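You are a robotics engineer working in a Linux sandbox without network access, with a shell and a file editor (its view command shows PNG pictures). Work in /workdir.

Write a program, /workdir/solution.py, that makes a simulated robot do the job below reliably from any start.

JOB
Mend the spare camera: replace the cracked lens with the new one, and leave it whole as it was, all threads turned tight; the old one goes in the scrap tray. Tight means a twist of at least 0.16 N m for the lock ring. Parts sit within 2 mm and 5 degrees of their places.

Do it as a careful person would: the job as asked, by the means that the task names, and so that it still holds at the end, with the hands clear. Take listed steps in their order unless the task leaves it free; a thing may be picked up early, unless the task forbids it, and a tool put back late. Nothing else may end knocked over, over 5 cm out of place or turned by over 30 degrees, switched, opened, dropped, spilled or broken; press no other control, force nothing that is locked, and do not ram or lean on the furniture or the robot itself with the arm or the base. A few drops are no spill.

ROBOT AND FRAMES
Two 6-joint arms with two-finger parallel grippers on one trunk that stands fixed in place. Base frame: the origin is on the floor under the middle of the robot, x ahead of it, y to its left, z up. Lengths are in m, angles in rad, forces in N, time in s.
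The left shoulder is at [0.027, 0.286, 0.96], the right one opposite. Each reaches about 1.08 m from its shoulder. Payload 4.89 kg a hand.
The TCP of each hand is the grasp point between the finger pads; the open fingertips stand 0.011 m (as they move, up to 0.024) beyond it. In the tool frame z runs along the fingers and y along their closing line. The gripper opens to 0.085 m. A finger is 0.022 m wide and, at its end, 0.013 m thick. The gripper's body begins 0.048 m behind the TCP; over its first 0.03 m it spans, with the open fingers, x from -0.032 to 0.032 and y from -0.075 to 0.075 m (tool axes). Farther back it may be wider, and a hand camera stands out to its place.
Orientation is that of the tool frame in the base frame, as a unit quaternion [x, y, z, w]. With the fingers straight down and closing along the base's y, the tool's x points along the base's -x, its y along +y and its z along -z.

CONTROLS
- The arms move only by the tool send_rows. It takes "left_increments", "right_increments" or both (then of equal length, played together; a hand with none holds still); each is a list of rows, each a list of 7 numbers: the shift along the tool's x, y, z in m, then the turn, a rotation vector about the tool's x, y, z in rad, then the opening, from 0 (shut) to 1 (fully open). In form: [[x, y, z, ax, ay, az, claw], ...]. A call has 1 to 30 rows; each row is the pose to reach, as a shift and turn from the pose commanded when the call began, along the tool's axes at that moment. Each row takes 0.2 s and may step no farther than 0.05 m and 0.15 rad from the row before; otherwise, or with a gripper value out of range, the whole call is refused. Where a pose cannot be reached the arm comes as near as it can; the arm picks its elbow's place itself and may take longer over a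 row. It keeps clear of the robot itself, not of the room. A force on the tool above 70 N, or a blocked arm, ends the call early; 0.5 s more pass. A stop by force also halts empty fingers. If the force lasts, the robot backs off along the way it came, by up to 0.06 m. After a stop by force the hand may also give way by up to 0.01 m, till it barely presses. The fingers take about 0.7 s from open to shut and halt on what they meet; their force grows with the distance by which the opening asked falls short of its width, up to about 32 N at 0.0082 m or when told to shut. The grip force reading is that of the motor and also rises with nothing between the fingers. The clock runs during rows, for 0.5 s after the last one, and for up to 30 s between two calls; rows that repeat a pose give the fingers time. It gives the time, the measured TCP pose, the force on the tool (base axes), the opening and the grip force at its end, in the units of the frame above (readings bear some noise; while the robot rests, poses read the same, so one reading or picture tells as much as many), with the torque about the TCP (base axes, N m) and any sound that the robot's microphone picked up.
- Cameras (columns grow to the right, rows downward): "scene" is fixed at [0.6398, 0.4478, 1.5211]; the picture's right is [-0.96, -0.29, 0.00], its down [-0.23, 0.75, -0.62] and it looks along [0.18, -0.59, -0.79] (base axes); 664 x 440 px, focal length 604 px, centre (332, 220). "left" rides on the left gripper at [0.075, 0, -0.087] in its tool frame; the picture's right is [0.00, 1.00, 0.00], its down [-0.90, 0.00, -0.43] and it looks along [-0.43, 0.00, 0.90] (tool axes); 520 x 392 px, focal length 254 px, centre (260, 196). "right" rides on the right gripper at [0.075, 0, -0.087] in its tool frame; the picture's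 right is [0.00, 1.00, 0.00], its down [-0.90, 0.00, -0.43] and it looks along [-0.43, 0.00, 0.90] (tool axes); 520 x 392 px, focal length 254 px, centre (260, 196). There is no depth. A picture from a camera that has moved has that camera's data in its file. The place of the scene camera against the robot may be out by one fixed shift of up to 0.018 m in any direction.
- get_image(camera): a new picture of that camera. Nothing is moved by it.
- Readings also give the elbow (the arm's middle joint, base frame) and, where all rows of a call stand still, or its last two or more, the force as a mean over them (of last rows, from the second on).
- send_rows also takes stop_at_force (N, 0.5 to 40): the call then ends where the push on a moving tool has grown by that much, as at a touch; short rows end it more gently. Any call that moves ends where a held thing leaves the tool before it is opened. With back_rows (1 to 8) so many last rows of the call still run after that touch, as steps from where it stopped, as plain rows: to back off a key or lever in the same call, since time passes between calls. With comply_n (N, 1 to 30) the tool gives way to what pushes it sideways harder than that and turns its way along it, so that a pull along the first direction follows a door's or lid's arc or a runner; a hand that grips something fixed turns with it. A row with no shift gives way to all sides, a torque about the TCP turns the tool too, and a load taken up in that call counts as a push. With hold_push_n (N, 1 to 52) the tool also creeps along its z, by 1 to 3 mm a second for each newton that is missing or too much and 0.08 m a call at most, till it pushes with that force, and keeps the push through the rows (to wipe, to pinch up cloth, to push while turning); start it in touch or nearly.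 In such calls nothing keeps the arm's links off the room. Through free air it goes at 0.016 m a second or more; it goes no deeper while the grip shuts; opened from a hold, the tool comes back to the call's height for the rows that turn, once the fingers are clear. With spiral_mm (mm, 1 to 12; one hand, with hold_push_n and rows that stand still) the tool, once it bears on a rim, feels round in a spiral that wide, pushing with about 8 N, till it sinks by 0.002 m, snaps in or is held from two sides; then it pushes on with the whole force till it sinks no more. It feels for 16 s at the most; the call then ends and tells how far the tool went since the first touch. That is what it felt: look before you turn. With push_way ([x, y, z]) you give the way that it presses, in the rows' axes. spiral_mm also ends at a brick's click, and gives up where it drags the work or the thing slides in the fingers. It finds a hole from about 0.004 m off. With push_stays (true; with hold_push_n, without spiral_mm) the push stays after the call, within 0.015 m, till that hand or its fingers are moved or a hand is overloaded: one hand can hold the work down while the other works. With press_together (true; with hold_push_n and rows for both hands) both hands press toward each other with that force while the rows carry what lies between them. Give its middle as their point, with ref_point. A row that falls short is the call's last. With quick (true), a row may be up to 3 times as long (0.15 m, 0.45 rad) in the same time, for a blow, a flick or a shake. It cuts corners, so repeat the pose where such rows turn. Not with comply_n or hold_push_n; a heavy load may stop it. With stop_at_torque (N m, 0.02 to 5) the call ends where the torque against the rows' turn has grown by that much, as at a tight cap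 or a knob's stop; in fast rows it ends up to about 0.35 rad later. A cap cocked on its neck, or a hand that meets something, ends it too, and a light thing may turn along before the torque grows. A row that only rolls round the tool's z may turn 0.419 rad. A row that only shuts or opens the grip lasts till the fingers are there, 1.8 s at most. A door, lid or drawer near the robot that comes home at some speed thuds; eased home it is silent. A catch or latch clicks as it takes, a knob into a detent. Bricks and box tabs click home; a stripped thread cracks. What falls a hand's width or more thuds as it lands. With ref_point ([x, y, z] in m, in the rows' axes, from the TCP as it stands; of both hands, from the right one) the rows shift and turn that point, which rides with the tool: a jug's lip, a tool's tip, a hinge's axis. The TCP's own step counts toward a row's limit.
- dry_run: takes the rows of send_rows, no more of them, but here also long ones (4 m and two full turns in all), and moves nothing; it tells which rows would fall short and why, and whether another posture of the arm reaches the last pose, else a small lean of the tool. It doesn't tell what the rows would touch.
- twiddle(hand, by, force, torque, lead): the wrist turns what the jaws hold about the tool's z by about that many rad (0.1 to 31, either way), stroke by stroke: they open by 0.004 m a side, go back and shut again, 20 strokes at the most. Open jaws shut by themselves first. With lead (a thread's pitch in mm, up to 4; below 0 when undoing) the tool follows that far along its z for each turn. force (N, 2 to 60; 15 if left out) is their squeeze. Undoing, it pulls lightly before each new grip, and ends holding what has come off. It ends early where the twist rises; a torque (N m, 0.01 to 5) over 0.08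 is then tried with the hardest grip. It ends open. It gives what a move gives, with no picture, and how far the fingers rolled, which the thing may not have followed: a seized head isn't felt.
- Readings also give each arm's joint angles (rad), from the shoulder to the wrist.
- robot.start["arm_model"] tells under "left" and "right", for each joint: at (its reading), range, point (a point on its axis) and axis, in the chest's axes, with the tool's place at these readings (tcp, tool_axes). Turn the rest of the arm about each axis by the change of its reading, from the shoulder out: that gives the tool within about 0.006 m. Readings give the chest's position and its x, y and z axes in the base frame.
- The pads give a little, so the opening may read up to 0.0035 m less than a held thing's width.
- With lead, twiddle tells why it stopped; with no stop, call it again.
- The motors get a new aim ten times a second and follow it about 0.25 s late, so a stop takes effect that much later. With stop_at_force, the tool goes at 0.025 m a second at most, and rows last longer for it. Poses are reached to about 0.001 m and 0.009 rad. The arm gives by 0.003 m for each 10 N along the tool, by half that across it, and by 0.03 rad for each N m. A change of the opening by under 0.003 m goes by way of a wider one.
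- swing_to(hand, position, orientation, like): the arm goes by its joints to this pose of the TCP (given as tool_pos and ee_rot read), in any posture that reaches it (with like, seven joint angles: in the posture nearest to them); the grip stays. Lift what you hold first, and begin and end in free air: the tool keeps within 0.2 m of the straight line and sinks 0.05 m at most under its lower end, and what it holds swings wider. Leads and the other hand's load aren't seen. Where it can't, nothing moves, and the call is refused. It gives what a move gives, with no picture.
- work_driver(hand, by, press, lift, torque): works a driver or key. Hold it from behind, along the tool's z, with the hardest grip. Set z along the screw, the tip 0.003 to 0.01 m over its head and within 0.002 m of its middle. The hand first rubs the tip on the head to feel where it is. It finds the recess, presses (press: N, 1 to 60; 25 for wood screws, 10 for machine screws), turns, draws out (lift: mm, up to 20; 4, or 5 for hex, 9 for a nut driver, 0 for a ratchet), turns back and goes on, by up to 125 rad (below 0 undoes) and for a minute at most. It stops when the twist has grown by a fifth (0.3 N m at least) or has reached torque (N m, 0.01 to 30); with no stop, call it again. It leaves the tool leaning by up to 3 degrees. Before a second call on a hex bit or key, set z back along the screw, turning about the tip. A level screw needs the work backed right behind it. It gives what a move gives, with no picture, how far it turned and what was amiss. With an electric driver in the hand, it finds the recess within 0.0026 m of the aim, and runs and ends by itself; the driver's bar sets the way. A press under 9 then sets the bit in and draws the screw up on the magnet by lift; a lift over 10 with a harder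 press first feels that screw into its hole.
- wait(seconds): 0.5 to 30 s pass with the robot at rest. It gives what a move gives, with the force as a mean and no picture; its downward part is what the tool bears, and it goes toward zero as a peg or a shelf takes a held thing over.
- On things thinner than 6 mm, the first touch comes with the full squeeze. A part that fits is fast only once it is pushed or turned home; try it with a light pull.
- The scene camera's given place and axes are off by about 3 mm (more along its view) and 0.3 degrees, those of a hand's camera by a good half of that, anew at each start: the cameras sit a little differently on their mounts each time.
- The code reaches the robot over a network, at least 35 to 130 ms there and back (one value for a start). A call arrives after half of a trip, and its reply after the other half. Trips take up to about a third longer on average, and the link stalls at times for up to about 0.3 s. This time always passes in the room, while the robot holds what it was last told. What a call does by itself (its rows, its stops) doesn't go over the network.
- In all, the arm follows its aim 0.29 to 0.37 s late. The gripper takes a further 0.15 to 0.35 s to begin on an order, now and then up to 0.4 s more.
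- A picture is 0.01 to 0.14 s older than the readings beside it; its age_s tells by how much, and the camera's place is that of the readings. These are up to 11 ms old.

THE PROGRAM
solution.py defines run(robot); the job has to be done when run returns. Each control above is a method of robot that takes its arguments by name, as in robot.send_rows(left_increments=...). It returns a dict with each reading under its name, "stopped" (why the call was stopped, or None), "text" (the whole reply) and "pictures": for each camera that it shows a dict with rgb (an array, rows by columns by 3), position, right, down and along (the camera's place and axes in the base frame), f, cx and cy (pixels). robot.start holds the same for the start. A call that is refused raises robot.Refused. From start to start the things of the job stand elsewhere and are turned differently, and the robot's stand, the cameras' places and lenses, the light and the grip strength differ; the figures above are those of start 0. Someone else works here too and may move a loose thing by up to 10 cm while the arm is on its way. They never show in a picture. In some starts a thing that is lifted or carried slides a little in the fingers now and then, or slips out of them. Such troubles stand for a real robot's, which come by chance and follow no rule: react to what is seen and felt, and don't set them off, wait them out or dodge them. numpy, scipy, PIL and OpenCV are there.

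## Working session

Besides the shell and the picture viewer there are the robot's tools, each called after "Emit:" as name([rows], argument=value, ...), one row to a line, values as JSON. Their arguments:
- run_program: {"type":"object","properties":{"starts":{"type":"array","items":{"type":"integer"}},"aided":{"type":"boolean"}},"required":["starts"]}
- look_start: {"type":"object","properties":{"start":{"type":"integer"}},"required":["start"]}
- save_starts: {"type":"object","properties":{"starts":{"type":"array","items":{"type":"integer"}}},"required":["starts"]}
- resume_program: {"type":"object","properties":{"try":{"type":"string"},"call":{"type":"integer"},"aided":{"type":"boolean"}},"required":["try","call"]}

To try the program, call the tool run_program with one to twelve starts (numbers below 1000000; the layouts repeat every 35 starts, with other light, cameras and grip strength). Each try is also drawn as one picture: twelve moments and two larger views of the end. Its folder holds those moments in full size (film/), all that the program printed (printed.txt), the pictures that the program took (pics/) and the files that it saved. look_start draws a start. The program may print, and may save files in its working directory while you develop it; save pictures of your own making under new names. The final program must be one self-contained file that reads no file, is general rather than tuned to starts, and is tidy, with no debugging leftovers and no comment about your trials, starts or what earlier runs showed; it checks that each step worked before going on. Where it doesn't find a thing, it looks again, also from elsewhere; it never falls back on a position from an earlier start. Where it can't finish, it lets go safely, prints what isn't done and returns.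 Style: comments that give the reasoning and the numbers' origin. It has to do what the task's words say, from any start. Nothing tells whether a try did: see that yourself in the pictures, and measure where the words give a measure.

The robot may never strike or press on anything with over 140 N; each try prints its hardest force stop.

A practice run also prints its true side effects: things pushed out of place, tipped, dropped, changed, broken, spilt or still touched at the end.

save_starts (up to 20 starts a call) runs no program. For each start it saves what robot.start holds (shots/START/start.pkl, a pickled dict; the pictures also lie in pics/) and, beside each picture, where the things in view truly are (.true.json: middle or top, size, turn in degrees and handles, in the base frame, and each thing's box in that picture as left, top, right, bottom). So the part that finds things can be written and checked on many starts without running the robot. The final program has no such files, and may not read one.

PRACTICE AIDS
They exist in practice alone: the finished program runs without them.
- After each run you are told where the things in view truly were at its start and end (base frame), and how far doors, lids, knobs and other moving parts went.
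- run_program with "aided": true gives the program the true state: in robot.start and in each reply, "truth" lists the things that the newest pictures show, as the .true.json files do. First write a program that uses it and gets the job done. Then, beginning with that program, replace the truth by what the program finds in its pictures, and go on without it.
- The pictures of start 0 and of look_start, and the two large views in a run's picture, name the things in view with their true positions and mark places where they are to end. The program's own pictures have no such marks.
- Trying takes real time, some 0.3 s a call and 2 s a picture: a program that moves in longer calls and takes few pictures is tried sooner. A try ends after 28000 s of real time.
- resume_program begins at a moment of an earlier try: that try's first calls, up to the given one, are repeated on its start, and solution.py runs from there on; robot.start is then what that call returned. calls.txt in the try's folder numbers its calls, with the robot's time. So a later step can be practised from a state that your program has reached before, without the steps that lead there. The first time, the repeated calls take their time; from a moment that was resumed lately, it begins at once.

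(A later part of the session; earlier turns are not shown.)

View /workdir/runs/013_start0/film.png

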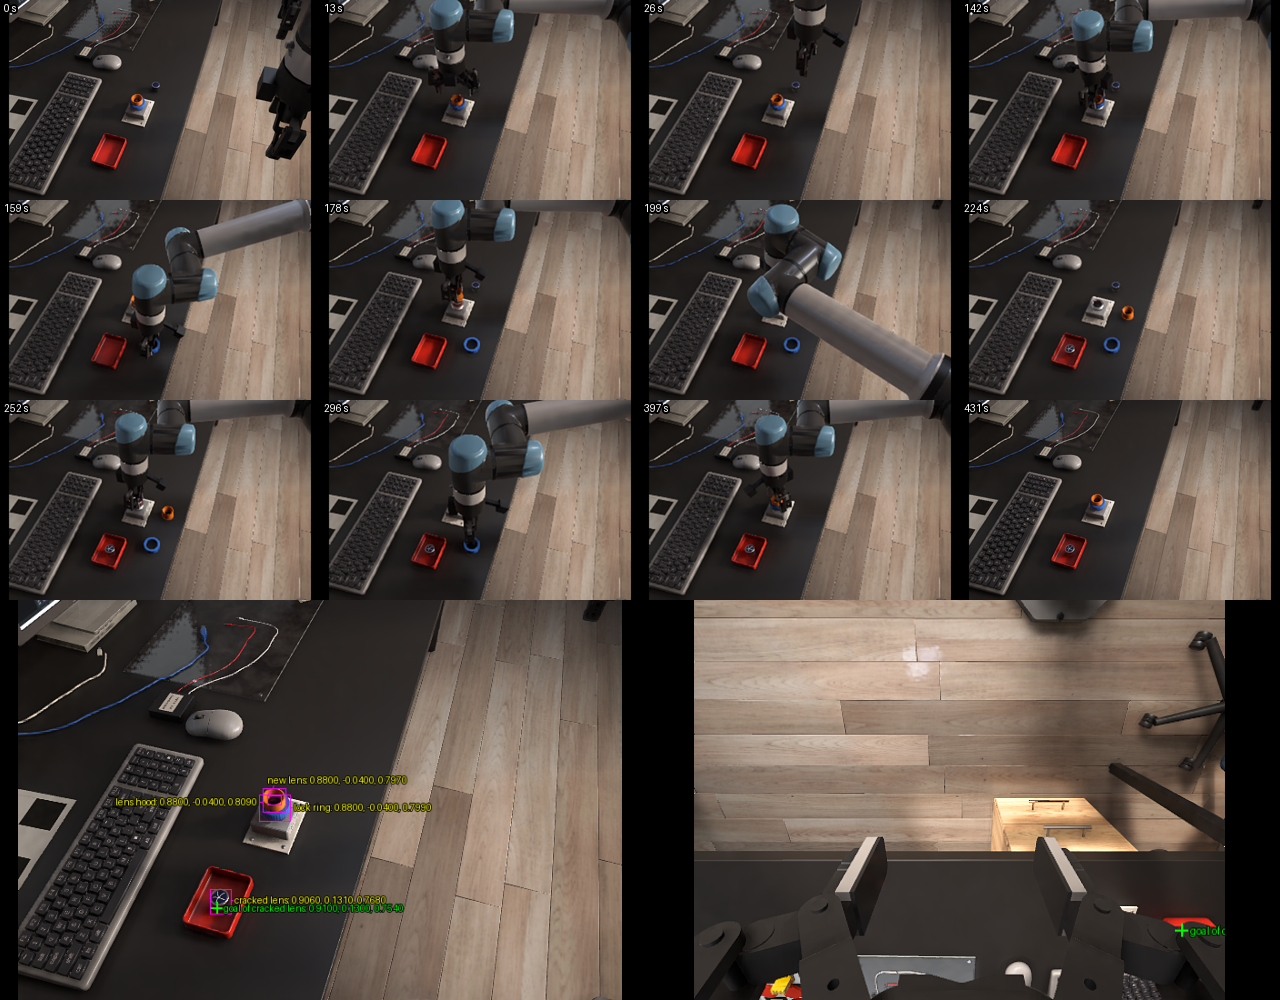

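Emit:
run_program(starts=[4,30,21,23,7,9,12,13,22,27,1,2], aided=true)

```text
start 4: the program ran to its end; ended at 440 s after 137 calls; force stops 0; side effects: none; picture: runs/014_start4/film.png
truly, at the start (base frame, m): new lens middle [0.724, -0.151, 0.764], turned -165.0 degrees; lens hood middle [0.73, -0.04, 0.809], turned -90.0 degrees; lock ring middle [0.73, -0.04, 0.799], turned -90.0 degrees; cracked lens middle [0.73, -0.04, 0.797], turned -90.0 degrees; scrap tray top [0.76, 0.13, 0.754], turned -90.0 degrees; scrap tray middle [0.76, 0.13, 0.761], turned -90.0 degrees; computer mouse middle [0.92, -0.215, 0.769], turned -82.0 degrees
truly, at the end (base frame, m): new lens middle [0.73, -0.04, 0.797], turned 157.0 degrees; lens hood middle [0.73, -0.04, 0.809], turned -59.0 degrees; lock ring middle [0.73, -0.04, 0.799], turned -103.0 degrees; cracked lens middle [0.759, 0.131, 0.768], turned -90.0 degrees; scrap tray top [0.76, 0.13, 0.754], turned -90.0 degrees
 F[0.2, -0.5, -0.4] w67.0 {'stop_at_force': 6.0} 
#114 pic right 
#115 send r t302 [0.6439, 0.0729, 0.7722] F[0.1, -0.5, -0.1] w67.0 {'stop_at_force': 3.0} 
#116 pic right 
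#117 send r t305 [0.644, 0.0729, 0.7724] F[-0.3, -0.6, 0.3] w49.1  
#118 send r t307 [0.6438, 0.0728, 0.8587] F[-0.2, -0.1, -0.7] w49.1  
#119 send r t310 [0.7291, -0.0401, 0.859] F[0.5, 0.7, -0.5] w49.1  
#120 pic right R[0.73, -0.04, 0.844] t0 y-99.0 rel[0.9, 0.1, -15.0]
  held lock ring [ 0.9 -0.1 -0.3] [-0.008  0.004  1.   ] 0.89
#121 send r t311 [0.729, -0.0401, 0.8513] F[0.4, -0.4, 0.4] w49.1 {'stop_at_force': 3.0} 
#122 send r t315 [0.7292, -0.0403, 0.8383] F[0.1, 0.3, 0.2] w49.1 {'stop_at_force': 3.0} stopped in row 14 (right hand): TOUCH
  above seat 19.6
#123 send r t324 [0.7314, -0.0403, 0.8173] F[0.5, 0.4, 0.2] w49.1 {'hold_push_n': 8, 'spiral_mm': 3} the right tool went since the first touch: [0.0017, 0.0002, -0.0207] | stopped in row 3 (right hand): it sank and bears again, or is held from two sides; the commanded pose is now the measured one
#124 send r t325 [0.7314, -0.0403, 0.8173] F[0.4, -0.6, 0.9] w49.1 {'stop_at_force': 3.0} stopped in row 3 (right hand): TOUCH
  above seat -1.4
#125 send r t327 [0.7314, -0.0403, 0.8173] F[0.2, 0.3, -0.3] w63.7  
#126 send r t328 [0.731, -0.0387, 0.8594] F[0.4, -0.1, 0.0] w63.7  
#127 send r t330 [0.7296, -0.0402, 0.8591] F[0.0, 0.7, 0.7] w63.7  
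#128 pic right H[0.73, -0.04, 0.809] t0 y-59.0 R[0.73, -0.04, 0.803] t0 y-104.0
  on camera lock ring [ 0.1 -0.1 -0.1] 0.023 0.69
Done: put the lock ring back
#129 send r t331 [0.7296, -0.0402, 0.8592] F[0.0, 0.1, -0.3] w63.7  
#130 send r t333 [0.7303, -0.0395, 0.8288] F[0.3, 0.2, 0.8] w63.7 {'stop_at_force': 6.0} 
#131 send r t335 [0.7291, -0.0395, 0.8182] F[0.0, 0.1, -0.1] w63.7 {'stop_at_force': 6.0} 
#132 twid r t407 [0.73, -0.04, 0.816] F[0.0, -0.8, 1.1] w73.4 {'by': 31, 'force': 30, 'torque': 0.32, 'lead': 1.5} fingers rolled: 17.977 | strokes: 7
#133 twid r t433 [0.7298, -0.0402, 0.816] F[0.2, -0.8, -0.4] w72.7 {'by': 31, 'force': 30, 'torque': 0.32, 'lead': 1.5} fingers rolled: 0.646 | strokes: 2 | stopped: the twist at the wrist rose to the torque asked for
#134 send r t434 [0.7302, -0.0405, 0.8596] F[0.9, 0.0, -0.7] w72.7  
#135 send r t437 [0.73, -0.0407, 0.8595] F[0.7, 1.0, 0.8] w72.7  
#136 pic right R[0.73, -0.04, 0.799] t0 y-103.0
  on camera lock ring [ 0.  -0.2  0.1] 0.014 0.65
Done: tighten the lock ring
#137 send r t440 [0.4803, -0.359, 1.0604] F[-0.5, -0.1, 0.0] w72.7

start 30: the program ran to its end; ended at 430 s after 129 calls; force stops 0; side effects: none; picture: runs/014_start30/film.png
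truly, at the start (base frame, m): new lens middle [0.808, -0.08, 0.764], turned 176.0 degrees; lens hood middle [0.88, 0.06, 0.809], turned -90.0 degrees; lock ring middle [0.88, 0.06, 0.799], turned -90.0 degrees; cracked lens middle [0.88, 0.06, 0.797], turned -90.0 degrees; scrap tray top [0.91, 0.23, 0.754], turned -90.0 degrees; scrap tray middle [0.91, 0.23, 0.761], turned -90.0 degrees
truly, at the end (base frame, m): new lens middle [0.88, 0.06, 0.797], turned -178.0 degrees; lens hood middle [0.88, 0.06, 0.809], turned -135.0 degrees; lock ring middle [0.88, 0.06, 0.799], turned -97.0 degrees; cracked lens middle [0.909, 0.23, 0.768], turned -89.0 degrees; scrap tray top [0.91, 0.23, 0.754], turned -90.0 degrees
291 [0.8799, 0.0591, 0.8602] F[0.0, 0.0, -0.8] w48.1  
#102 pic left H[0.879, 0.06, 0.809] t0 y-135.0
  on camera lens hood [-0.1  0.3 -0.8] 0.014 1.0
Done: put the hood back
#103 send l t293 [0.828, 0.172, 0.9105] F[-0.4, 0.1, 0.5] w85.3  
#104 pic left 
#105 send l t295 [0.7926, 0.1721, 0.861] F[0.3, 0.7, -0.5] w67.1  
#106 send l t298 [0.7928, 0.1721, 0.7978] F[-0.1, 0.3, 0.2] w67.1 {'stop_at_force': 6.0} 
#107 pic left 
#108 send l t301 [0.7936, 0.1724, 0.774] F[-0.2, -0.2, -0.6] w67.1 {'stop_at_force': 3.0} 
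#109 pic left 
#110 send l t303 [0.7935, 0.1724, 0.774] F[0.0, -0.1, 0.0] w49.7  
#111 send l t306 [0.7935, 0.1726, 0.8602] F[0.1, -0.1, -0.1] w49.7  
#112 send l t308 [0.8802, 0.0593, 0.8606] F[-0.4, 0.3, -0.1] w49.7  
#113 pic left R[0.88, 0.059, 0.844] t0 y-98.0 rel[-0.2, -0.3, -16.6]
  held lock ring [ 0.6 -0.2 -0.6] [-0.003  0.003  1.   ] 0.86
#114 send l t310 [0.8802, 0.0596, 0.8538] F[-0.3, 0.4, -0.3] w49.7 {'stop_at_force': 3.0} 
#115 send l t315 [0.8799, 0.0596, 0.8307] F[0.0, -0.2, 0.1] w49.1 {'stop_at_force': 3.0} 
#116 send l t318 [0.8799, 0.0598, 0.8201] F[1.2, 0.5, 0.1] w49.1 {'stop_at_force': 3.0} stopped in row 11 (left hand): TOUCH
  above seat -0.1
#117 send l t319 [0.8799, 0.0597, 0.8201] F[0.0, 0.6, -0.3] w63.3  
#118 send l t320 [0.8798, 0.0607, 0.8612] F[0.2, -0.9, -0.4] w63.3  
#119 send l t322 [0.8799, 0.0596, 0.861] F[-0.7, -0.1, 0.3] w63.3  
#120 pic left R[0.88, 0.06, 0.803] t0 y-100.0
  on camera lock ring [ 0.  0. -0.] 0.026 0.69
Done: put the lock ring back
#121 send l t323 [0.8799, 0.0596, 0.8611] F[0.1, 0.1, -0.4] w63.3  
#122 send l t325 [0.8805, 0.06, 0.8291] F[0.2, 0.3, -0.1] w63.3 {'stop_at_force': 6.0} 
#123 send l t327 [0.8805, 0.0599, 0.8187] F[-1.1, 0.4, -0.5] w63.3 {'stop_at_force': 6.0} 
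#124 twid l t399 [0.8795, 0.0596, 0.8158] F[0.0, -0.8, -0.1] w73.5 {'by': 31, 'force': 30, 'torque': 0.32, 'lead': 1.5} fingers rolled: 18.675 | strokes: 7
#125 twid l t423 [0.8798, 0.0597, 0.816] F[-0.3, 0.2, -0.5] w73.2 {'by': 31, 'force': 30, 'torque': 0.32, 'lead': 1.5} fingers rolled: 0.227 | strokes: 2 | stopped: the twist at the wrist rose to the torque asked for
#126 send l t424 [0.8801, 0.0603, 0.8608] F[-0.6, -0.3, -0.3] w73.2  
#127 send l t426 [0.8802, 0.0594, 0.8608] F[0.4, 0.2, -0.6] w73.2  
#128 pic left H[0.88, 0.06, 0.809] t0 y-135.0 R[0.88, 0.06, 0.799] t0 y-97.0
  on camera lock ring [0.  0.2 0. ] 0.014 0.65
Done: tighten the lock ring
#129 send l t430 [0.4809, 0.3617, 1.0596] F[-0.8, -0.3, 0.4] w73.2

start 21: the program ran to its end; ended at 425 s after 130 calls; force stops 0; side effects: none; picture: runs/014_start21/film.png
truly, at the start (base frame, m): new lens middle [0.946, -0.192, 0.764], turned -82.0 degrees; lens hood middle [0.88, -0.04, 0.809], turned -90.0 degrees; lock ring middle [0.88, -0.04, 0.799], turned -90.0 degrees; cracked lens middle [0.88, -0.04, 0.797], turned -90.0 degrees; scrap tray top [0.91, 0.13, 0.754], turned -90.0 degrees; scrap tray middle [0.91, 0.13, 0.761], turned -90.0 degrees
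truly, at the end (base frame, m): new lens middle [0.88, -0.04, 0.797], turned -48.0 degrees; lens hood middle [0.88, -0.041, 0.809], turned -91.0 degrees; lock ring middle [0.88, -0.04, 0.799], turned -64.0 degrees; cracked lens middle [0.905, 0.132, 0.768], turned -69.0 degrees; scrap tray top [0.91, 0.13, 0.754], turned -90.0 degrees
102 send r t287 [0.8801, -0.0408, 0.8596] F[-0.4, -0.5, -0.1] w49.2  
#103 pic right H[0.88, -0.041, 0.809] t0 y-91.0
  on camera lens hood [ 0.1 -0.5 -0.9] 0.017 1.0
Done: put the hood back
#104 send r t289 [0.8927, -0.169, 0.9079] F[0.9, 0.1, 0.2] w85.4  
#105 pic right 
#106 send r t290 [0.8581, -0.1673, 0.8595] F[-0.1, -0.1, 0.4] w68.0  
#107 send r t294 [0.8571, -0.1677, 0.797] F[0.0, 0.8, 0.4] w68.0 {'stop_at_force': 6.0} 
#108 pic right 
#109 send r t296 [0.8576, -0.1679, 0.7723] F[-0.4, 0.1, 0.2] w68.0 {'stop_at_force': 3.0} 
#110 pic right 
#111 send r t298 [0.8575, -0.168, 0.7724] F[0.1, 0.4, -0.1] w49.9  
#112 send r t301 [0.8581, -0.168, 0.8591] F[0.2, 0.0, -0.5] w49.9  
#113 send r t303 [0.8798, -0.04, 0.8592] F[-0.4, -0.2, 0.4] w49.9  
#114 pic right R[0.881, -0.04, 0.845] t0 y-64.0 rel[1.2, 0.0, -14.2]
  held lock ring [1.2 0.3 0.2] [0.002 0.002 1.   ] 0.81
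#115 send r t305 [0.8782, -0.0401, 0.8521] F[0.0, -0.6, -0.7] w49.9 {'stop_at_force': 3.0} 
#116 send r t309 [0.8782, -0.0406, 0.8289] F[0.5, -0.4, 0.3] w49.9 {'stop_at_force': 3.0} 
#117 send r t312 [0.8784, -0.0402, 0.8184] F[0.3, -0.9, -0.2] w49.9 {'stop_at_force': 3.0} stopped in row 10 (right hand): TOUCH
  above seat -0.1
#118 send r t314 [0.8784, -0.0402, 0.8184] F[-0.6, 0.9, -0.2] w64.1  
#119 send r t315 [0.8791, -0.0409, 0.8599] F[0.5, -0.3, 0.3] w64.1  
#120 send r t316 [0.88, -0.0411, 0.8597] F[-0.1, 1.0, 0.0] w64.1  
#121 pic right R[0.88, -0.04, 0.803] t0 y-64.0
  on camera lock ring [ 0.1 -0.4 -0.8] 0.024 0.64
Done: put the lock ring back
#122 send r t317 [0.8799, -0.041, 0.8597] F[-0.9, 0.5, 0.7] w64.1  
#123 send r t319 [0.8794, -0.0405, 0.8284] F[0.3, 0.0, -0.5] w64.1 {'stop_at_force': 6.0} 
#124 send r t321 [0.8796, -0.0396, 0.8183] F[-0.1, 1.0, -0.1] w64.1 {'stop_at_force': 6.0} 
#125 twid r t391 [0.8802, -0.0402, 0.8151] F[0.0, -0.4, 0.7] w74.2 {'by': 31, 'force': 30, 'torque': 0.32, 'lead': 1.5} fingers rolled: 17.977 | strokes: 7
#126 twid r t417 [0.8802, -0.0402, 0.8153] F[0.0, 0.7, -0.2] w74.2 {'by': 31, 'force': 30, 'torque': 0.32, 'lead': 1.5} fingers rolled: 0.681 | strokes: 2 | stopped: the twist at the wrist rose to the torque asked for
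#127 send r t418 [0.8801, -0.0402, 0.8594] F[0.2, -0.3, 0.2] w74.2  
#128 send r t421 [0.88, -0.04, 0.8598] F[0.9, -0.5, 0.6] w74.2  
#129 pic right R[0.88, -0.04, 0.799] t0 y-64.0
  on camera lock ring [ 0.1 -0.2 -0.4] 0.013 0.64
Done: tighten the lock ring
#130 send r t425 [0.4817, -0.3614, 1.0609] F[0.0, 0.2, -0.1] w74.2

start 23: the program ran to its end; ended at 413 s after 127 calls; force stops 0; side effects: none; picture: runs/014_start23/film.png
truly, at the start (base frame, m): new lens middle [0.959, -0.222, 0.764], turned 37.0 degrees; lens hood middle [0.88, -0.14, 0.809], turned -90.0 degrees; lock ring middle [0.88, -0.14, 0.799], turned -90.0 degrees; cracked lens middle [0.88, -0.14, 0.797], turned -90.0 degrees; scrap tray top [0.91, 0.03, 0.754], turned -90.0 degrees
truly, at the end (base frame, m): new lens middle [0.88, -0.14, 0.797], turned 47.0 degrees; lens hood middle [0.88, -0.14, 0.809], turned -107.0 degrees; lock ring middle [0.88, -0.14, 0.799], turned -95.0 degrees; cracked lens middle [0.907, 0.03, 0.768], turned -83.0 degrees; scrap tray top [0.91, 0.03, 0.754], turned -90.0 degrees
.1, -0.2] w49.1  
#100 pic right H[0.879, -0.14, 0.809] t0 y-107.0
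  on camera lens hood [-0.6 -0.4 -1.3] 0.031 1.0
Done: put the hood back
#101 send r t275 [0.9084, -0.2668, 0.9114] F[-0.1, 0.5, -0.6] w85.2  
#102 pic right 
#103 send r t277 [0.873, -0.2638, 0.8601] F[1.0, 0.2, -0.3] w68.1  
#104 send r t281 [0.8733, -0.2634, 0.7978] F[-0.6, -0.3, -0.4] w68.1 {'stop_at_force': 6.0} 
#105 pic right 
#106 send r t283 [0.8744, -0.2641, 0.7748] F[0.5, -0.9, 0.7] w68.1 {'stop_at_force': 3.0} 
#107 pic right 
#108 send r t286 [0.8744, -0.2641, 0.7748] F[0.0, 1.1, 0.2] w50.0  
#109 send r t288 [0.8742, -0.264, 0.8609] F[0.0, -0.1, -0.1] w50.0  
#110 send r t290 [0.8805, -0.1407, 0.8593] F[0.3, 0.3, -0.3] w50.0  
#111 pic right R[0.881, -0.141, 0.842] t0 y-90.0 rel[0.5, -0.3, -17.3]
  held lock ring [ 0.9 -0.2 -2.4] [-0.001 -0.007  1.   ] 0.82
#112 send r t292 [0.8798, -0.1403, 0.8546] F[-0.9, -0.3, -0.7] w50.0 {'stop_at_force': 3.0} 
#113 send r t297 [0.8788, -0.14, 0.8311] F[0.2, -0.1, 0.3] w50.0 {'stop_at_force': 3.0} 
#114 send r t299 [0.8795, -0.1399, 0.8206] F[0.2, 0.1, 0.5] w50.0 {'stop_at_force': 3.0} stopped in row 11 (right hand): TOUCH
  above seat -0.6
#115 send r t301 [0.8787, -0.1393, 0.8207] F[-0.2, -0.6, -1.1] w63.7  
#116 send r t302 [0.8796, -0.1386, 0.8593] F[0.2, -0.8, -0.1] w63.7  
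#117 send r t303 [0.8805, -0.1391, 0.8595] F[0.1, -0.8, -0.2] w63.7  
#118 pic right H[0.88, -0.14, 0.809] t0 y-107.0 R[0.88, -0.14, 0.803] t0 y-90.0
  on camera lock ring [ 0.1 -0.1  0.1] 0.019 0.68
Done: put the lock ring back
#119 send r t304 [0.8805, -0.1391, 0.8596] F[0.4, -0.3, -0.3] w63.7  
#120 send r t306 [0.8798, -0.14, 0.828] F[0.3, -0.6, -0.3] w63.7 {'stop_at_force': 6.0} 
#121 send r t308 [0.8796, -0.1399, 0.8182] F[0.4, 0.3, -0.6] w63.7 {'stop_at_force': 6.0} 
#122 twid r t380 [0.8792, -0.1403, 0.8135] F[-0.6, -0.8, 0.9] w74.0 {'by': 31, 'force': 30, 'torque': 0.32, 'lead': 1.5} fingers rolled: 18.151 | strokes: 7
#123 twid r t406 [0.8799, -0.14, 0.8144] F[0.0, -0.2, 0.4] w74.5 {'by': 31, 'force': 30, 'torque': 0.32, 'lead': 1.5} fingers rolled: 0.82 | strokes: 2 | stopped: the twist at the wrist rose to the torque asked for
#124 send r t407 [0.8795, -0.1392, 0.8614] F[-0.2, 0.9, -0.2] w74.5  
#125 send r t410 [0.8808, -0.1403, 0.8601] F[-0.2, 0.0, 0.3] w74.5  
#126 pic right R[0.88, -0.14, 0.799] t0 y-95.0
  on camera lock ring [-0.1  0.1  0.5] 0.031 0.64
Done: tighten the lock ring
#127 send r t413 [0.4794, -0.3576, 1.0578] F[0.1, 0.0, 0.2] w74.5

start 7: the program ran to its end; ended at 424 s after 131 calls; force stops 0; side effects: none; picture: runs/014_start7/film.png
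truly, at the start (base frame, m): new lens middle [0.817, -0.261, 0.764], turned -29.0 degrees; lens hood middle [0.88, -0.14, 0.809], turned -90.0 degrees; lock ring middle [0.88, -0.14, 0.799], turned -90.0 degrees; cracked lens middle [0.88, -0.14, 0.797], turned -90.0 degrees; scrap tray top [0.792, -0.097, 0.757], turned 32.0 degrees; scrap tray middle [0.792, -0.097, 0.764], turned 32.0 degrees
truly, at the end (base frame, m): new lens middle [0.88, -0.14, 0.797], turned -18.0 degrees; lens hood middle [0.88, -0.14, 0.809], turned -84.0 degrees; lock ring middle [0.88, -0.14, 0.799], turned -90.0 degrees; cracked lens middle [0.795, -0.089, 0.771], turned -146.0 degrees; scrap tray top [0.792, -0.097, 0.757], turned 32.0 degrees
0.6] w67.8 {'stop_at_force': 6.0} 
#108 pic right 
#109 send r t287 [0.9145, -0.2676, 0.7721] F[0.4, -0.2, -0.3] w67.8 {'stop_at_force': 3.0} 
#110 pic right 
#111 send r t289 [0.9146, -0.2676, 0.772] F[-0.2, 0.4, -0.2] w50.0  
#112 send r t292 [0.9142, -0.2679, 0.8584] F[0.2, 1.0, 0.4] w50.0  
#113 send r t294 [0.8803, -0.1405, 0.8596] F[0.3, 0.9, -0.2] w50.0  
#114 pic right R[0.881, -0.14, 0.845] t0 y-90.0 rel[0.7, 0.5, -14.6]
  held lock ring [ 0.7 -0.   0.3] [-0.007  0.007  1.   ] 0.8
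#115 send r t295 [0.8799, -0.1404, 0.852] F[0.5, -1.1, -0.9] w50.0 {'stop_at_force': 3.0} 
#116 send r t299 [0.8793, -0.1403, 0.838] F[-0.8, -0.8, 1.5] w50.0 {'stop_at_force': 3.0} stopped in row 15 (right hand): TOUCH
  above seat 19.6
#117 send r t310 [0.8798, -0.1396, 0.8172] F[0.2, 0.7, 0.9] w50.0 {'hold_push_n': 8, 'spiral_mm': 3} the right tool went since the first touch: [0.0003, 0.0005, -0.0206] | stopped in row 3 (right hand): it sank and bears again, or is held from two sides; the commanded pose is now the measured one
#118 send r t311 [0.8797, -0.1396, 0.8172] F[0.6, -1.6, 1.6] w50.0 {'stop_at_force': 3.0} stopped in row 3 (right hand): TOUCH
  above seat -1.2
#119 send r t312 [0.8796, -0.1396, 0.817] F[-0.6, -0.5, -0.2] w64.0  
#120 send r t314 [0.8792, -0.1399, 0.8599] F[-0.2, 0.5, -0.2] w64.0  
#121 send r t315 [0.8805, -0.1412, 0.8598] F[0.4, 0.5, 0.6] w64.0  
#122 pic right H[0.88, -0.14, 0.809] t0 y-84.0 R[0.88, -0.14, 0.803] t0 y-90.0
  on camera lock ring [-0.2  0.1  0.1] 0.013 0.69
Done: put the lock ring back
#123 send r t316 [0.8804, -0.1413, 0.8597] F[0.6, -0.4, -1.1] w64.0  
#124 send r t318 [0.8802, -0.1411, 0.828] F[0.2, -0.3, 1.1] w64.0 {'stop_at_force': 6.0} 
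#125 send r t320 [0.8802, -0.1411, 0.8179] F[0.4, 0.7, -0.1] w64.0 {'stop_at_force': 6.0} 
#126 twid r t379 [0.8792, -0.1397, 0.8165] F[-0.8, -0.7, 0.7] w74.1 {'by': 31, 'force': 30, 'torque': 0.32, 'lead': 1.5} fingers rolled: 15.01 | strokes: 6
#127 twid r t418 [0.8797, -0.1401, 0.816] F[0.1, -0.9, -0.5] w74.1 {'by': 31, 'force': 30, 'torque': 0.32, 'lead': 1.5} fingers rolled: 3.613 | strokes: 4 | stopped: the twist at the wrist rose to the torque asked for
#128 send r t419 [0.8794, -0.1403, 0.8598] F[-0.1, -0.1, -0.5] w74.1  
#129 send r t420 [0.8795, -0.1404, 0.8596] F[-0.6, -0.9, 0.6] w74.1  
#130 pic right R[0.88, -0.14, 0.799] t0 y-90.0
  on camera lock ring [-0.3  0.1  0.1] 0.01 0.65
Done: tighten the lock ring
#131 send r t424 [0.4786, -0.3606, 1.0595] F[0.1, 0.1, -0.1] w74.1

start 9: the program ran to its end; ended at 420 s after 129 calls; force stops 0; side effects: none; picture: runs/014_start9/film.png
truly, at the start (base frame, m): new lens middle [0.829, -0.043, 0.764], turned -114.0 degrees; lens hood middle [0.73, 0.01, 0.809], turned -90.0 degrees; lock ring middle [0.73, 0.01, 0.799], turned -90.0 degrees; cracked lens middle [0.73, 0.01, 0.797], turned -90.0 degrees; scrap tray top [0.667, -0.109, 0.754], turned 104.0 degrees; scrap tray middle [0.667, -0.109, 0.761], turned 104.0 degrees
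truly, at the end (base frame, m): new lens middle [0.73, 0.01, 0.797], turned -115.0 degrees; lens hood middle [0.73, 0.01, 0.809], turned -81.0 degrees; lock ring middle [0.73, 0.01, 0.799], turned -125.0 degrees; cracked lens middle [0.667, -0.11, 0.768], turned -77.0 degrees; scrap tray top [0.667, -0.109, 0.754], turned 104.0 degrees; scrap tray middle [0.667, -0.109, 0.761], turned 104.0 degrees
9.1  
#102 pic right N[0.73, 0.01, 0.797] t0 y-115.0 H[0.729, 0.01, 0.809] t0 y-81.0
  on camera lens hood [ 0.2 -0.3 -1.4] 0.014 1.0
Done: put the hood back
#103 send r t282 [0.7485, 0.1574, 0.9096] F[-0.7, -1.0, 0.6] w85.0  
#104 pic right 
#105 send r t284 [0.7253, 0.1433, 0.8598] F[0.2, -0.4, -1.5] w66.9  
#106 send r t287 [0.7261, 0.1401, 0.7947] F[-0.5, -0.3, -1.0] w66.9 {'stop_at_force': 6.0} 
#107 pic right 
#108 send r t289 [0.7272, 0.1399, 0.7725] F[-0.9, -0.6, 0.4] w66.9 {'stop_at_force': 3.0} 
#109 pic right 
#110 send r t292 [0.7272, 0.1399, 0.7725] F[1.0, -0.8, -0.3] w49.3  
#111 send r t294 [0.7266, 0.1407, 0.8589] F[-0.4, -0.5, -0.3] w49.3  
#112 send r t297 [0.7307, 0.0104, 0.8593] F[0.3, 0.3, -0.3] w49.3  
#113 pic right R[0.731, 0.01, 0.844] t0 y-125.0 rel[0.3, -0.4, -15.3]
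  held lock ring [ 1.1 -0.1 -0.1] [ 0.    -0.004  1.   ] 0.94
#114 send r t298 [0.7293, 0.0108, 0.8525] F[-0.5, 0.1, -0.7] w49.3 {'stop_at_force': 3.0} 
#115 send r t303 [0.7286, 0.0099, 0.8285] F[0.3, -0.7, -0.3] w49.3 {'stop_at_force': 3.0} 
#116 send r t306 [0.7294, 0.0098, 0.8184] F[0.5, -0.4, 0.0] w49.3 {'stop_at_force': 3.0} stopped in row 11 (right hand): TOUCH
  above seat -0.8
#117 send r t307 [0.7287, 0.0106, 0.8184] F[1.2, 0.2, 0.7] w63.8  
#118 send r t309 [0.7294, 0.0112, 0.859] F[0.2, -0.1, 0.0] w63.8  
#119 send r t310 [0.7292, 0.0111, 0.8602] F[0.1, 0.3, 0.6] w63.8  
#120 pic right H[0.73, 0.01, 0.809] t0 y-81.0 R[0.73, 0.01, 0.803] t0 y-125.0
  on camera lock ring [-0.  -0.3 -0.5] 0.01 0.68
Done: put the lock ring back
#121 send r t311 [0.7292, 0.0111, 0.8602] F[-0.2, 0.0, 0.0] w63.8  
#122 send r t313 [0.73, 0.0102, 0.8278] F[0.2, -0.2, 0.1] w63.8 {'stop_at_force': 6.0} 
#123 send r t315 [0.7293, 0.011, 0.8179] F[-0.8, -0.5, 0.5] w63.8 {'stop_at_force': 6.0} 
#124 twid r t386 [0.7295, 0.0099, 0.8161] F[0.1, 0.0, -0.6] w73.4 {'by': 31, 'force': 30, 'torque': 0.32, 'lead': 1.5} fingers rolled: 17.977 | strokes: 7
#125 twid r t412 [0.7296, 0.0098, 0.8158] F[-0.4, 0.1, -0.5] w73.3 {'by': 31, 'force': 30, 'torque': 0.32, 'lead': 1.5} fingers rolled: 0.663 | strokes: 2 | stopped: the twist at the wrist rose to the torque asked for
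#126 send r t414 [0.7289, 0.0111, 0.861] F[0.2, -0.4, -0.2] w73.3  
#127 send r t416 [0.7297, 0.0107, 0.8604] F[-0.5, -0.4, 0.0] w73.3  
#128 pic right R[0.73, 0.01, 0.799] t0 y-125.0
  on camera lock ring [-0.  -0.2 -0.5] 0.019 0.64
Done: tighten the lock ring
#129 send r t420 [0.4763, -0.3593, 1.0612] F[0.4, -0.2, 0.1] w73.3

start 12: the program ran to its end; ended at 425 s after 131 calls; force stops 0; side effects: none; picture: runs/014_start12/film.png
truly, at the start (base frame, m): new lens middle [0.839, -0.238, 0.764], turned 113.0 degrees; lens hood middle [0.83, -0.14, 0.809], turned -90.0 degrees; lock ring middle [0.83, -0.14, 0.799], turned -90.0 degrees; cracked lens middle [0.83, -0.14, 0.797], turned -90.0 degrees; scrap tray top [0.863, -0.046, 0.757], turned 20.0 degrees; scrap tray middle [0.863, -0.046, 0.764], turned 20.0 degrees
truly, at the end (base frame, m): new lens middle [0.83, -0.141, 0.797], turned 69.0 degrees; lens hood middle [0.83, -0.14, 0.809], turned -80.0 degrees; lock ring middle [0.83, -0.14, 0.799], turned -83.0 degrees; cracked lens middle [0.863, -0.041, 0.771], turned -160.0 degrees; scrap tray top [0.863, -0.046, 0.757], turned 20.0 degrees
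[0.4, -0.2, 0.0] w67.2 {'stop_at_force': 6.0} 
#108 pic right 
#109 send r t293 [0.751, -0.2565, 0.775] F[0.2, 0.3, 0.0] w67.2 {'stop_at_force': 3.0} 
#110 pic right 
#111 send r t296 [0.751, -0.2565, 0.7751] F[0.1, 0.8, 0.4] w49.9  
#112 send r t298 [0.7514, -0.2564, 0.8607] F[-0.5, -0.2, -0.4] w49.9  
#113 send r t301 [0.8291, -0.1404, 0.8605] F[-0.7, -0.5, -0.1] w49.9  
#114 pic right R[0.829, -0.14, 0.843] t0 y-90.0 rel[-0.1, 0.4, -17.5]
  held lock ring [ 0.1  0.4 -2.9] [ 0.005 -0.005  1.   ] 0.89
#115 send r t302 [0.8294, -0.1406, 0.8553] F[0.5, 0.0, -0.8] w49.9 {'stop_at_force': 3.0} 
#116 send r t306 [0.8305, -0.1401, 0.8408] F[0.4, -0.3, -0.3] w49.6 {'stop_at_force': 3.0} stopped in row 16 (right hand): TOUCH
  above seat 19.0
#117 send r t312 [0.8303, -0.1402, 0.8203] F[-0.3, -0.1, 1.2] w49.6 {'hold_push_n': 8, 'spiral_mm': 3} the right tool went since the first touch: [-0.0002, 0.0, 0.0] | stopped in row 3 (right hand): it sank and bears again, or is held from two sides; the commanded pose is now the measured one
#118 send r t313 [0.8303, -0.1402, 0.8203] F[-0.3, 0.7, 0.6] w49.6 {'stop_at_force': 3.0} stopped in row 3 (right hand): TOUCH
  above seat -1.5
#119 send r t314 [0.8303, -0.1402, 0.8203] F[0.1, 0.5, 0.3] w63.3  
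#120 send r t315 [0.8305, -0.1401, 0.8604] F[0.1, 0.4, -1.1] w63.3  
#121 send r t317 [0.8303, -0.14, 0.8601] F[-0.1, 1.2, 0.2] w63.3  
#122 pic right H[0.83, -0.14, 0.809] t0 y-80.0 R[0.83, -0.14, 0.803] t0 y-85.0
  on camera lock ring [-0.1  0.1 -0.2] 0.007 0.7
Done: put the lock ring back
#123 send r t318 [0.8303, -0.14, 0.8601] F[0.7, -0.5, -0.1] w63.3  
#124 send r t320 [0.83, -0.1407, 0.8281] F[0.7, -0.3, 0.4] w63.3 {'stop_at_force': 6.0} 
#125 send r t322 [0.8297, -0.1398, 0.8179] F[0.6, 0.3, 0.0] w63.3 {'stop_at_force': 6.0} 
#126 twid r t392 [0.8301, -0.1401, 0.8136] F[-1.0, 0.0, -0.7] w73.5 {'by': 31, 'force': 30, 'torque': 0.32, 'lead': 1.5} fingers rolled: 18.151 | strokes: 7
#127 twid r t418 [0.8301, -0.1401, 0.8141] F[-0.1, 0.0, 0.2] w74.0 {'by': 31, 'force': 30, 'torque': 0.32, 'lead': 1.5} fingers rolled: 0.489 | strokes: 2 | stopped: the twist at the wrist rose to the torque asked for
#128 send r t419 [0.8296, -0.1402, 0.8601] F[-0.3, -0.3, -0.7] w74.0  
#129 send r t422 [0.8292, -0.1398, 0.86] F[0.5, 0.4, -0.1] w74.0  
#130 pic right R[0.83, -0.14, 0.799] t0 y-83.0
  on camera lock ring [-0.1 -0.  -0.3] 0.008 0.64
Done: tighten the lock ring
#131 send r t425 [0.4813, -0.3613, 1.0585] F[0.0, -0.2, 0.4] w74.0

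start 13: the program ran to its end; ended at 535 s after 157 calls; force stops 0; side effects: none; picture: runs/014_start13/film.png
truly, at the start (base frame, m): new lens middle [0.762, -0.134, 0.764], turned -28.0 degrees; lens hood middle [0.78, -0.04, 0.809], turned -90.0 degrees; lock ring middle [0.78, -0.04, 0.799], turned -90.0 degrees; cracked lens middle [0.78, -0.04, 0.797], turned -90.0 degrees; scrap tray top [0.769, 0.053, 0.757], turned 171.0 degrees; scrap tray middle [0.769, 0.053, 0.764], turned 171.0 degrees
truly, at the end (base frame, m): new lens middle [0.78, -0.04, 0.797], turned 79.0 degrees; lens hood middle [0.78, -0.041, 0.809], turned -73.0 degrees; lock ring middle [0.78, -0.04, 0.799], turned -100.0 degrees; cracked lens middle [0.772, 0.049, 0.771], turned -10.0 degrees; scrap tray top [0.769, 0.053, 0.757], turned 171.0 degrees
ld_push_n': 8, 'spiral_mm': 4} the right tool went since the first touch: [0.0016, 0.0011, -0.0065] | stopped in row 3 (right hand): it sank and bears again, or is held from two sides; the commanded pose is now the measured one
#139 send r t407 [0.7786, -0.0399, 0.8601] F[-0.1, 0.1, -0.4] w48.7  
#140 pic right N[0.78, -0.04, 0.797] t0 y79.0 H[0.781, -0.04, 0.809] t0 y-73.0 R[0.78, -0.04, 0.843] t0 y-100.0 rel[1.4, -0.1, -17.1]
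  held lock ring [ 2.4  0.1 -1.3] [ 0.    -0.001  1.   ] 0.85
#141 send r t408 [0.7777, -0.0406, 0.8544] F[-0.1, -0.1, 0.3] w48.7 {'stop_at_force': 3.0} 
#142 send r t412 [0.7784, -0.0402, 0.8403] F[0.6, -0.3, 0.2] w48.7 {'stop_at_force': 3.0} stopped in row 16 (right hand): TOUCH
  above seat 19.1
#143 send r t418 [0.7779, -0.0403, 0.8204] F[1.4, 1.5, 0.5] w48.7 {'hold_push_n': 8, 'spiral_mm': 5} the right tool went since the first touch: [-0.0002, 0.0, -0.0001] | stopped in row 3 (right hand): it sank and bears again, or is held from two sides; the commanded pose is now the measured one
#144 send r t419 [0.7779, -0.0403, 0.8204] F[-0.2, 1.9, 0.6] w48.7 {'stop_at_force': 3.0} stopped in row 3 (right hand): TOUCH
  above seat -0.8
#145 send r t421 [0.7779, -0.0403, 0.8203] F[0.1, 0.1, -0.3] w62.5  
#146 send r t422 [0.7779, -0.0403, 0.8605] F[0.3, -0.2, -0.9] w62.5  
#147 send r t423 [0.7803, -0.0394, 0.8607] F[-0.2, 0.1, 0.2] w62.5  
#148 pic right H[0.78, -0.041, 0.809] t0 y-73.0 R[0.78, -0.04, 0.803] t0 y-100.0
  on camera lock ring [-0.1  0.  -0.2] 0.016 0.66
Done: put the lock ring back
#149 send r t425 [0.7803, -0.0394, 0.8606] F[-0.3, 0.3, 0.4] w63.5  
#150 send r t427 [0.7805, -0.0404, 0.8289] F[-0.5, -0.2, -0.5] w63.5 {'stop_at_force': 6.0} 
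#151 send r t429 [0.7793, -0.0405, 0.8187] F[0.0, 0.1, 0.3] w63.5 {'stop_at_force': 6.0} 
#152 twid r t501 [0.7799, -0.0401, 0.8152] F[0.3, -0.4, 1.0] w73.7 {'by': 31, 'force': 30, 'torque': 0.32, 'lead': 1.5} fingers rolled: 17.977 | strokes: 7
#153 twid r t528 [0.78, -0.0399, 0.8154] F[0.4, -0.4, -0.1] w73.7 {'by': 31, 'force': 30, 'torque': 0.32, 'lead': 1.5} fingers rolled: 0.838 | strokes: 2 | stopped: the twist at the wrist rose to the torque asked for
#154 send r t529 [0.7802, -0.04, 0.8604] F[-0.6, -1.3, -0.4] w73.7  
#155 send r t531 [0.7808, -0.0405, 0.8602] F[-0.1, 0.4, 0.7] w73.7  
#156 pic right R[0.78, -0.04, 0.799] t0 y-100.0
  on camera lock ring [ 0.1  0.2 -0.5] 0.011 0.65
Done: tighten the lock ring
#157 send r t535 [0.4798, -0.3613, 1.0591] F[0.0, -0.6, -0.7] w73.7

start 22: the program ran to its end; ended at 428 s after 130 calls; force stops 0; side effects: none; picture: runs/014_start22/film.png
truly, at the start (base frame, m): new lens middle [0.802, -0.372, 0.764], turned -57.0 degrees; lens hood middle [0.78, -0.14, 0.809], turned -90.0 degrees; lock ring middle [0.78, -0.14, 0.799], turned -90.0 degrees; cracked lens middle [0.78, -0.14, 0.797], turned -90.0 degrees; scrap tray top [0.691, -0.119, 0.757], turned -127.0 degrees; scrap tray middle [0.691, -0.119, 0.764], turned -127.0 degrees
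truly, at the end (base frame, m): new lens middle [0.78, -0.14, 0.797], turned -19.0 degrees; lens hood middle [0.78, -0.14, 0.809], turned -85.0 degrees; lock ring middle [0.78, -0.14, 0.799], turned -88.0 degrees; cracked lens middle [0.691, -0.117, 0.771], turned -118.0 degrees; scrap tray top [0.691, -0.119, 0.757], turned -127.0 degrees; scrap tray middle [0.691, -0.119, 0.764], turned -127.0 degrees
07 pic right 
#108 send r t292 [0.7656, -0.2695, 0.7738] F[-0.9, 0.2, -0.2] w68.2 {'stop_at_force': 3.0} 
#109 pic right 
#110 send r t294 [0.7656, -0.2695, 0.7738] F[0.3, -0.4, -0.1] w49.9  
#111 send r t296 [0.7659, -0.2692, 0.8598] F[-0.3, 0.3, 0.1] w49.9  
#112 send r t299 [0.7803, -0.1405, 0.8609] F[0.2, 0.1, -0.2] w49.9  
#113 pic right R[0.781, -0.141, 0.845] t0 y-89.0 rel[0.7, -0.5, -15.9]
  held lock ring [ 1.3  0.1 -1.1] [-0.006  0.004  1.   ] 0.9
#114 send r t300 [0.7793, -0.1398, 0.8536] F[-0.5, 0.0, -1.3] w49.9 {'stop_at_force': 3.0} 
#115 send r t303 [0.7789, -0.1398, 0.8396] F[0.2, 0.4, 0.2] w49.9 {'stop_at_force': 3.0} stopped in row 14 (right hand): TOUCH
  above seat 19.3
#116 send r t314 [0.7779, -0.1401, 0.8195] F[1.2, 0.9, 1.6] w49.9 {'hold_push_n': 8, 'spiral_mm': 3} the right tool went since the first touch: [-0.0008, -0.0004, -0.0203] | stopped in row 3 (right hand): it sank and bears again, or is held from two sides; the commanded pose is now the measured one
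#117 send r t315 [0.7779, -0.1401, 0.8195] F[0.4, 1.0, 0.0] w49.9 {'stop_at_force': 3.0} stopped in row 3 (right hand): TOUCH
  above seat -0.8
#118 send r t316 [0.7782, -0.141, 0.8196] F[-0.1, -0.3, 0.5] w63.9  
#119 send r t318 [0.7778, -0.1401, 0.8606] F[-0.4, -0.5, -0.1] w63.9  
#120 send r t319 [0.7797, -0.1405, 0.8603] F[-0.6, -0.2, 0.0] w63.9  
#121 pic right N[0.78, -0.14, 0.797] t0 y-19.0 H[0.78, -0.14, 0.809] t0 y-85.0 R[0.78, -0.14, 0.803] t0 y-89.0
  on camera lock ring [ 0.1 -0.1  0.1] 0.005 0.69
Done: put the lock ring back
#122 send r t320 [0.7797, -0.1404, 0.8605] F[-0.7, -0.2, -0.5] w63.9  
#123 send r t322 [0.7801, -0.1402, 0.8278] F[-0.5, -0.9, 0.2] w63.9 {'stop_at_force': 6.0} 
#124 send r t324 [0.7803, -0.1402, 0.8182] F[-0.3, 0.2, 0.9] w63.9 {'stop_at_force': 6.0} 
#125 twid r t395 [0.7797, -0.1403, 0.8159] F[0.4, -0.4, 0.2] w74.0 {'by': 31, 'force': 30, 'torque': 0.32, 'lead': 1.5} fingers rolled: 18.151 | strokes: 7
#126 twid r t420 [0.7794, -0.14, 0.8156] F[-0.1, 0.1, -0.2] w74.5 {'by': 31, 'force': 30, 'torque': 0.32, 'lead': 1.5} fingers rolled: 0.506 | strokes: 2 | stopped: the twist at the wrist rose to the torque asked for
#127 send r t422 [0.781, -0.1406, 0.8604] F[-1.1, 0.0, -0.3] w74.5  
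#128 send r t424 [0.7797, -0.1404, 0.8604] F[0.2, -0.4, 0.3] w74.5  
#129 pic right R[0.78, -0.14, 0.799] t0 y-88.0
  on camera lock ring [-0.1 -0.1  0.3] 0.009 0.65
Done: tighten the lock ring
#130 send r t428 [0.479, -0.3602, 1.0601] F[0.3, 0.1, 0.3] w74.5

start 27: the program ran to its end; ended at 429 s after 130 calls; force stops 0; side effects: none; picture: runs/014_start27/film.png
truly, at the start (base frame, m): new lens middle [0.69, -0.063, 0.764], turned -109.0 degrees; lens hood middle [0.73, 0.06, 0.809], turned -90.0 degrees; lock ring middle [0.73, 0.06, 0.799], turned -90.0 degrees; cracked lens middle [0.73, 0.06, 0.797], turned -90.0 degrees; scrap tray top [0.694, 0.152, 0.757], turned -88.0 degrees; scrap tray middle [0.694, 0.152, 0.764], turned -88.0 degrees; computer mouse middle [0.92, -0.115, 0.769], turned -82.0 degrees; white wire middle [0.95, -0.35, 0.754]; red wire middle [0.988, -0.332, 0.754]; servo battery box middle [1.025, -0.145, 0.76], turned -90.0 degrees
truly, at the end (base frame, m): new lens middle [0.73, 0.06, 0.797], turned -108.0 degrees; lens hood middle [0.73, 0.06, 0.809], turned -90.0 degrees; lock ring middle [0.73, 0.06, 0.799], turned -110.0 degrees; cracked lens middle [0.699, 0.156, 0.771], turned -84.0 degrees; scrap tray top [0.694, 0.152, 0.757], turned -88.0 degrees; scrap tray middle [0.694, 0.152, 0.764], turned -88.0 degrees
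0.7973] F[-0.5, 0.4, 1.2] w67.3 {'stop_at_force': 6.0} 
#107 pic right 
#108 send r t294 [0.7868, -0.0676, 0.7735] F[0.0, 0.2, -0.5] w67.3 {'stop_at_force': 3.0} 
#109 pic right 
#110 send r t296 [0.7868, -0.0675, 0.7737] F[-0.1, -0.2, -0.4] w50.0  
#111 send r t298 [0.787, -0.0676, 0.8608] F[-0.4, 0.0, 1.3] w50.0  
#112 send r t301 [0.7297, 0.0595, 0.8598] F[0.1, -0.9, -0.2] w50.0  
#113 pic right R[0.73, 0.06, 0.843] t0 y-98.0 rel[0.3, 0.5, -16.8]
  held lock ring [ 0.6  0.5 -1.5] [ 0.002 -0.002  1.   ] 0.91
#114 send r t302 [0.7295, 0.0584, 0.8535] F[0.2, 0.5, 0.3] w50.0 {'stop_at_force': 3.0} 
#115 send r t306 [0.7296, 0.0593, 0.8399] F[0.6, 0.1, 1.3] w50.0 {'stop_at_force': 3.0} stopped in row 14 (right hand): TOUCH
  above seat 19.6
#116 send r t311 [0.7281, 0.0599, 0.819] F[0.1, 0.3, 1.1] w49.1 {'hold_push_n': 8, 'spiral_mm': 3} the right tool went since the first touch: [-0.0015, 0.0007, -0.0203] | stopped in row 3 (right hand): it sank and bears again, or is held from two sides; the commanded pose is now the measured one
#117 send r t312 [0.7281, 0.0599, 0.819] F[-0.3, 0.3, -0.2] w49.1 {'stop_at_force': 3.0} stopped in row 3 (right hand): TOUCH
  above seat -1.3
#118 send r t314 [0.7281, 0.0599, 0.8191] F[0.5, 1.2, 0.7] w63.4  
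#119 send r t316 [0.729, 0.0596, 0.8593] F[-0.2, 0.6, -0.4] w63.4  
#120 send r t317 [0.7299, 0.0598, 0.8596] F[-0.8, -0.2, -0.2] w63.4  
#121 pic right H[0.73, 0.06, 0.809] t0 y-90.0 R[0.73, 0.06, 0.803] t0 y-103.0
  on camera lock ring [-0.  -0.2 -0.3] 0.017 0.69
Done: put the lock ring back
#122 send r t318 [0.7299, 0.0598, 0.8596] F[-1.1, 0.0, -0.3] w63.4  
#123 send r t320 [0.7304, 0.0601, 0.828] F[1.0, 0.3, -0.3] w63.4 {'stop_at_force': 6.0} 
#124 send r t322 [0.7304, 0.0598, 0.8178] F[-0.4, 0.4, -0.5] w63.4 {'stop_at_force': 6.0} 
#125 twid r t393 [0.7299, 0.0602, 0.8149] F[1.5, -0.3, -1.0] w73.5 {'by': 31, 'force': 30, 'torque': 0.32, 'lead': 1.5} fingers rolled: 17.802 | strokes: 7
#126 twid r t421 [0.7298, 0.06, 0.8145] F[-0.4, 1.3, 0.7] w73.5 {'by': 31, 'force': 30, 'torque': 0.32, 'lead': 1.5} fingers rolled: 1.641 | strokes: 3 | stopped: the twist at the wrist rose to the torque asked for
#127 send r t422 [0.7301, 0.0601, 0.8599] F[0.0, 0.5, 0.7] w73.5  
#128 send r t425 [0.7297, 0.0608, 0.8596] F[0.3, -0.8, -0.1] w73.5  
#129 pic right R[0.73, 0.06, 0.799] t0 y-110.0
  on camera lock ring [-0.2 -0.  -0.7] 0.007 0.64
Done: tighten the lock ring
#130 send r t429 [0.4799, -0.359, 1.061] F[-0.2, 0.1, 0.2] w73.5

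start 1: the program ran to its end; ended at 444 s after 132 calls; force stops 0; side effects: none; picture: runs/014_start1/film.png
truly, at the start (base frame, m): new lens middle [0.859, -0.168, 0.764], turned 128.0 degrees; lens hood middle [0.88, -0.04, 0.809], turned -90.0 degrees; lock ring middle [0.88, -0.04, 0.799], turned -90.0 degrees; cracked lens middle [0.88, -0.04, 0.797], turned -90.0 degrees; scrap tray top [0.91, 0.13, 0.754], turned -90.0 degrees; scrap tray middle [0.91, 0.13, 0.761], turned -90.0 degrees
truly, at the end (base frame, m): new lens middle [0.88, -0.04, 0.797], turned 117.0 degrees; lens hood middle [0.88, -0.04, 0.809], turned -71.0 degrees; lock ring middle [0.88, -0.04, 0.799], turned -97.0 degrees; cracked lens middle [0.907, 0.13, 0.768], turned -69.0 degrees; scrap tray top [0.91, 0.13, 0.754], turned -90.0 degrees
p_at_force': 6.0} 
#109 pic right 
#110 send r t306 [0.7936, 0.0715, 0.7725] F[-0.3, 0.7, -0.3] w67.9 {'stop_at_force': 3.0} 
#111 pic right 
#112 send r t308 [0.7937, 0.0715, 0.7726] F[-0.8, 0.0, -0.3] w49.5  
#113 send r t311 [0.7939, 0.071, 0.8601] F[-0.4, -0.6, 0.4] w49.5  
#114 send r t313 [0.8805, -0.0415, 0.8603] F[0.2, 0.1, -0.6] w49.5  
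#115 pic right R[0.88, -0.042, 0.845] t1 y-97.0 rel[-0.5, -0.5, -15.3]
  held lock ring [ 0.5 -0.1  0.4] [0.009 0.002 1.   ] 0.8
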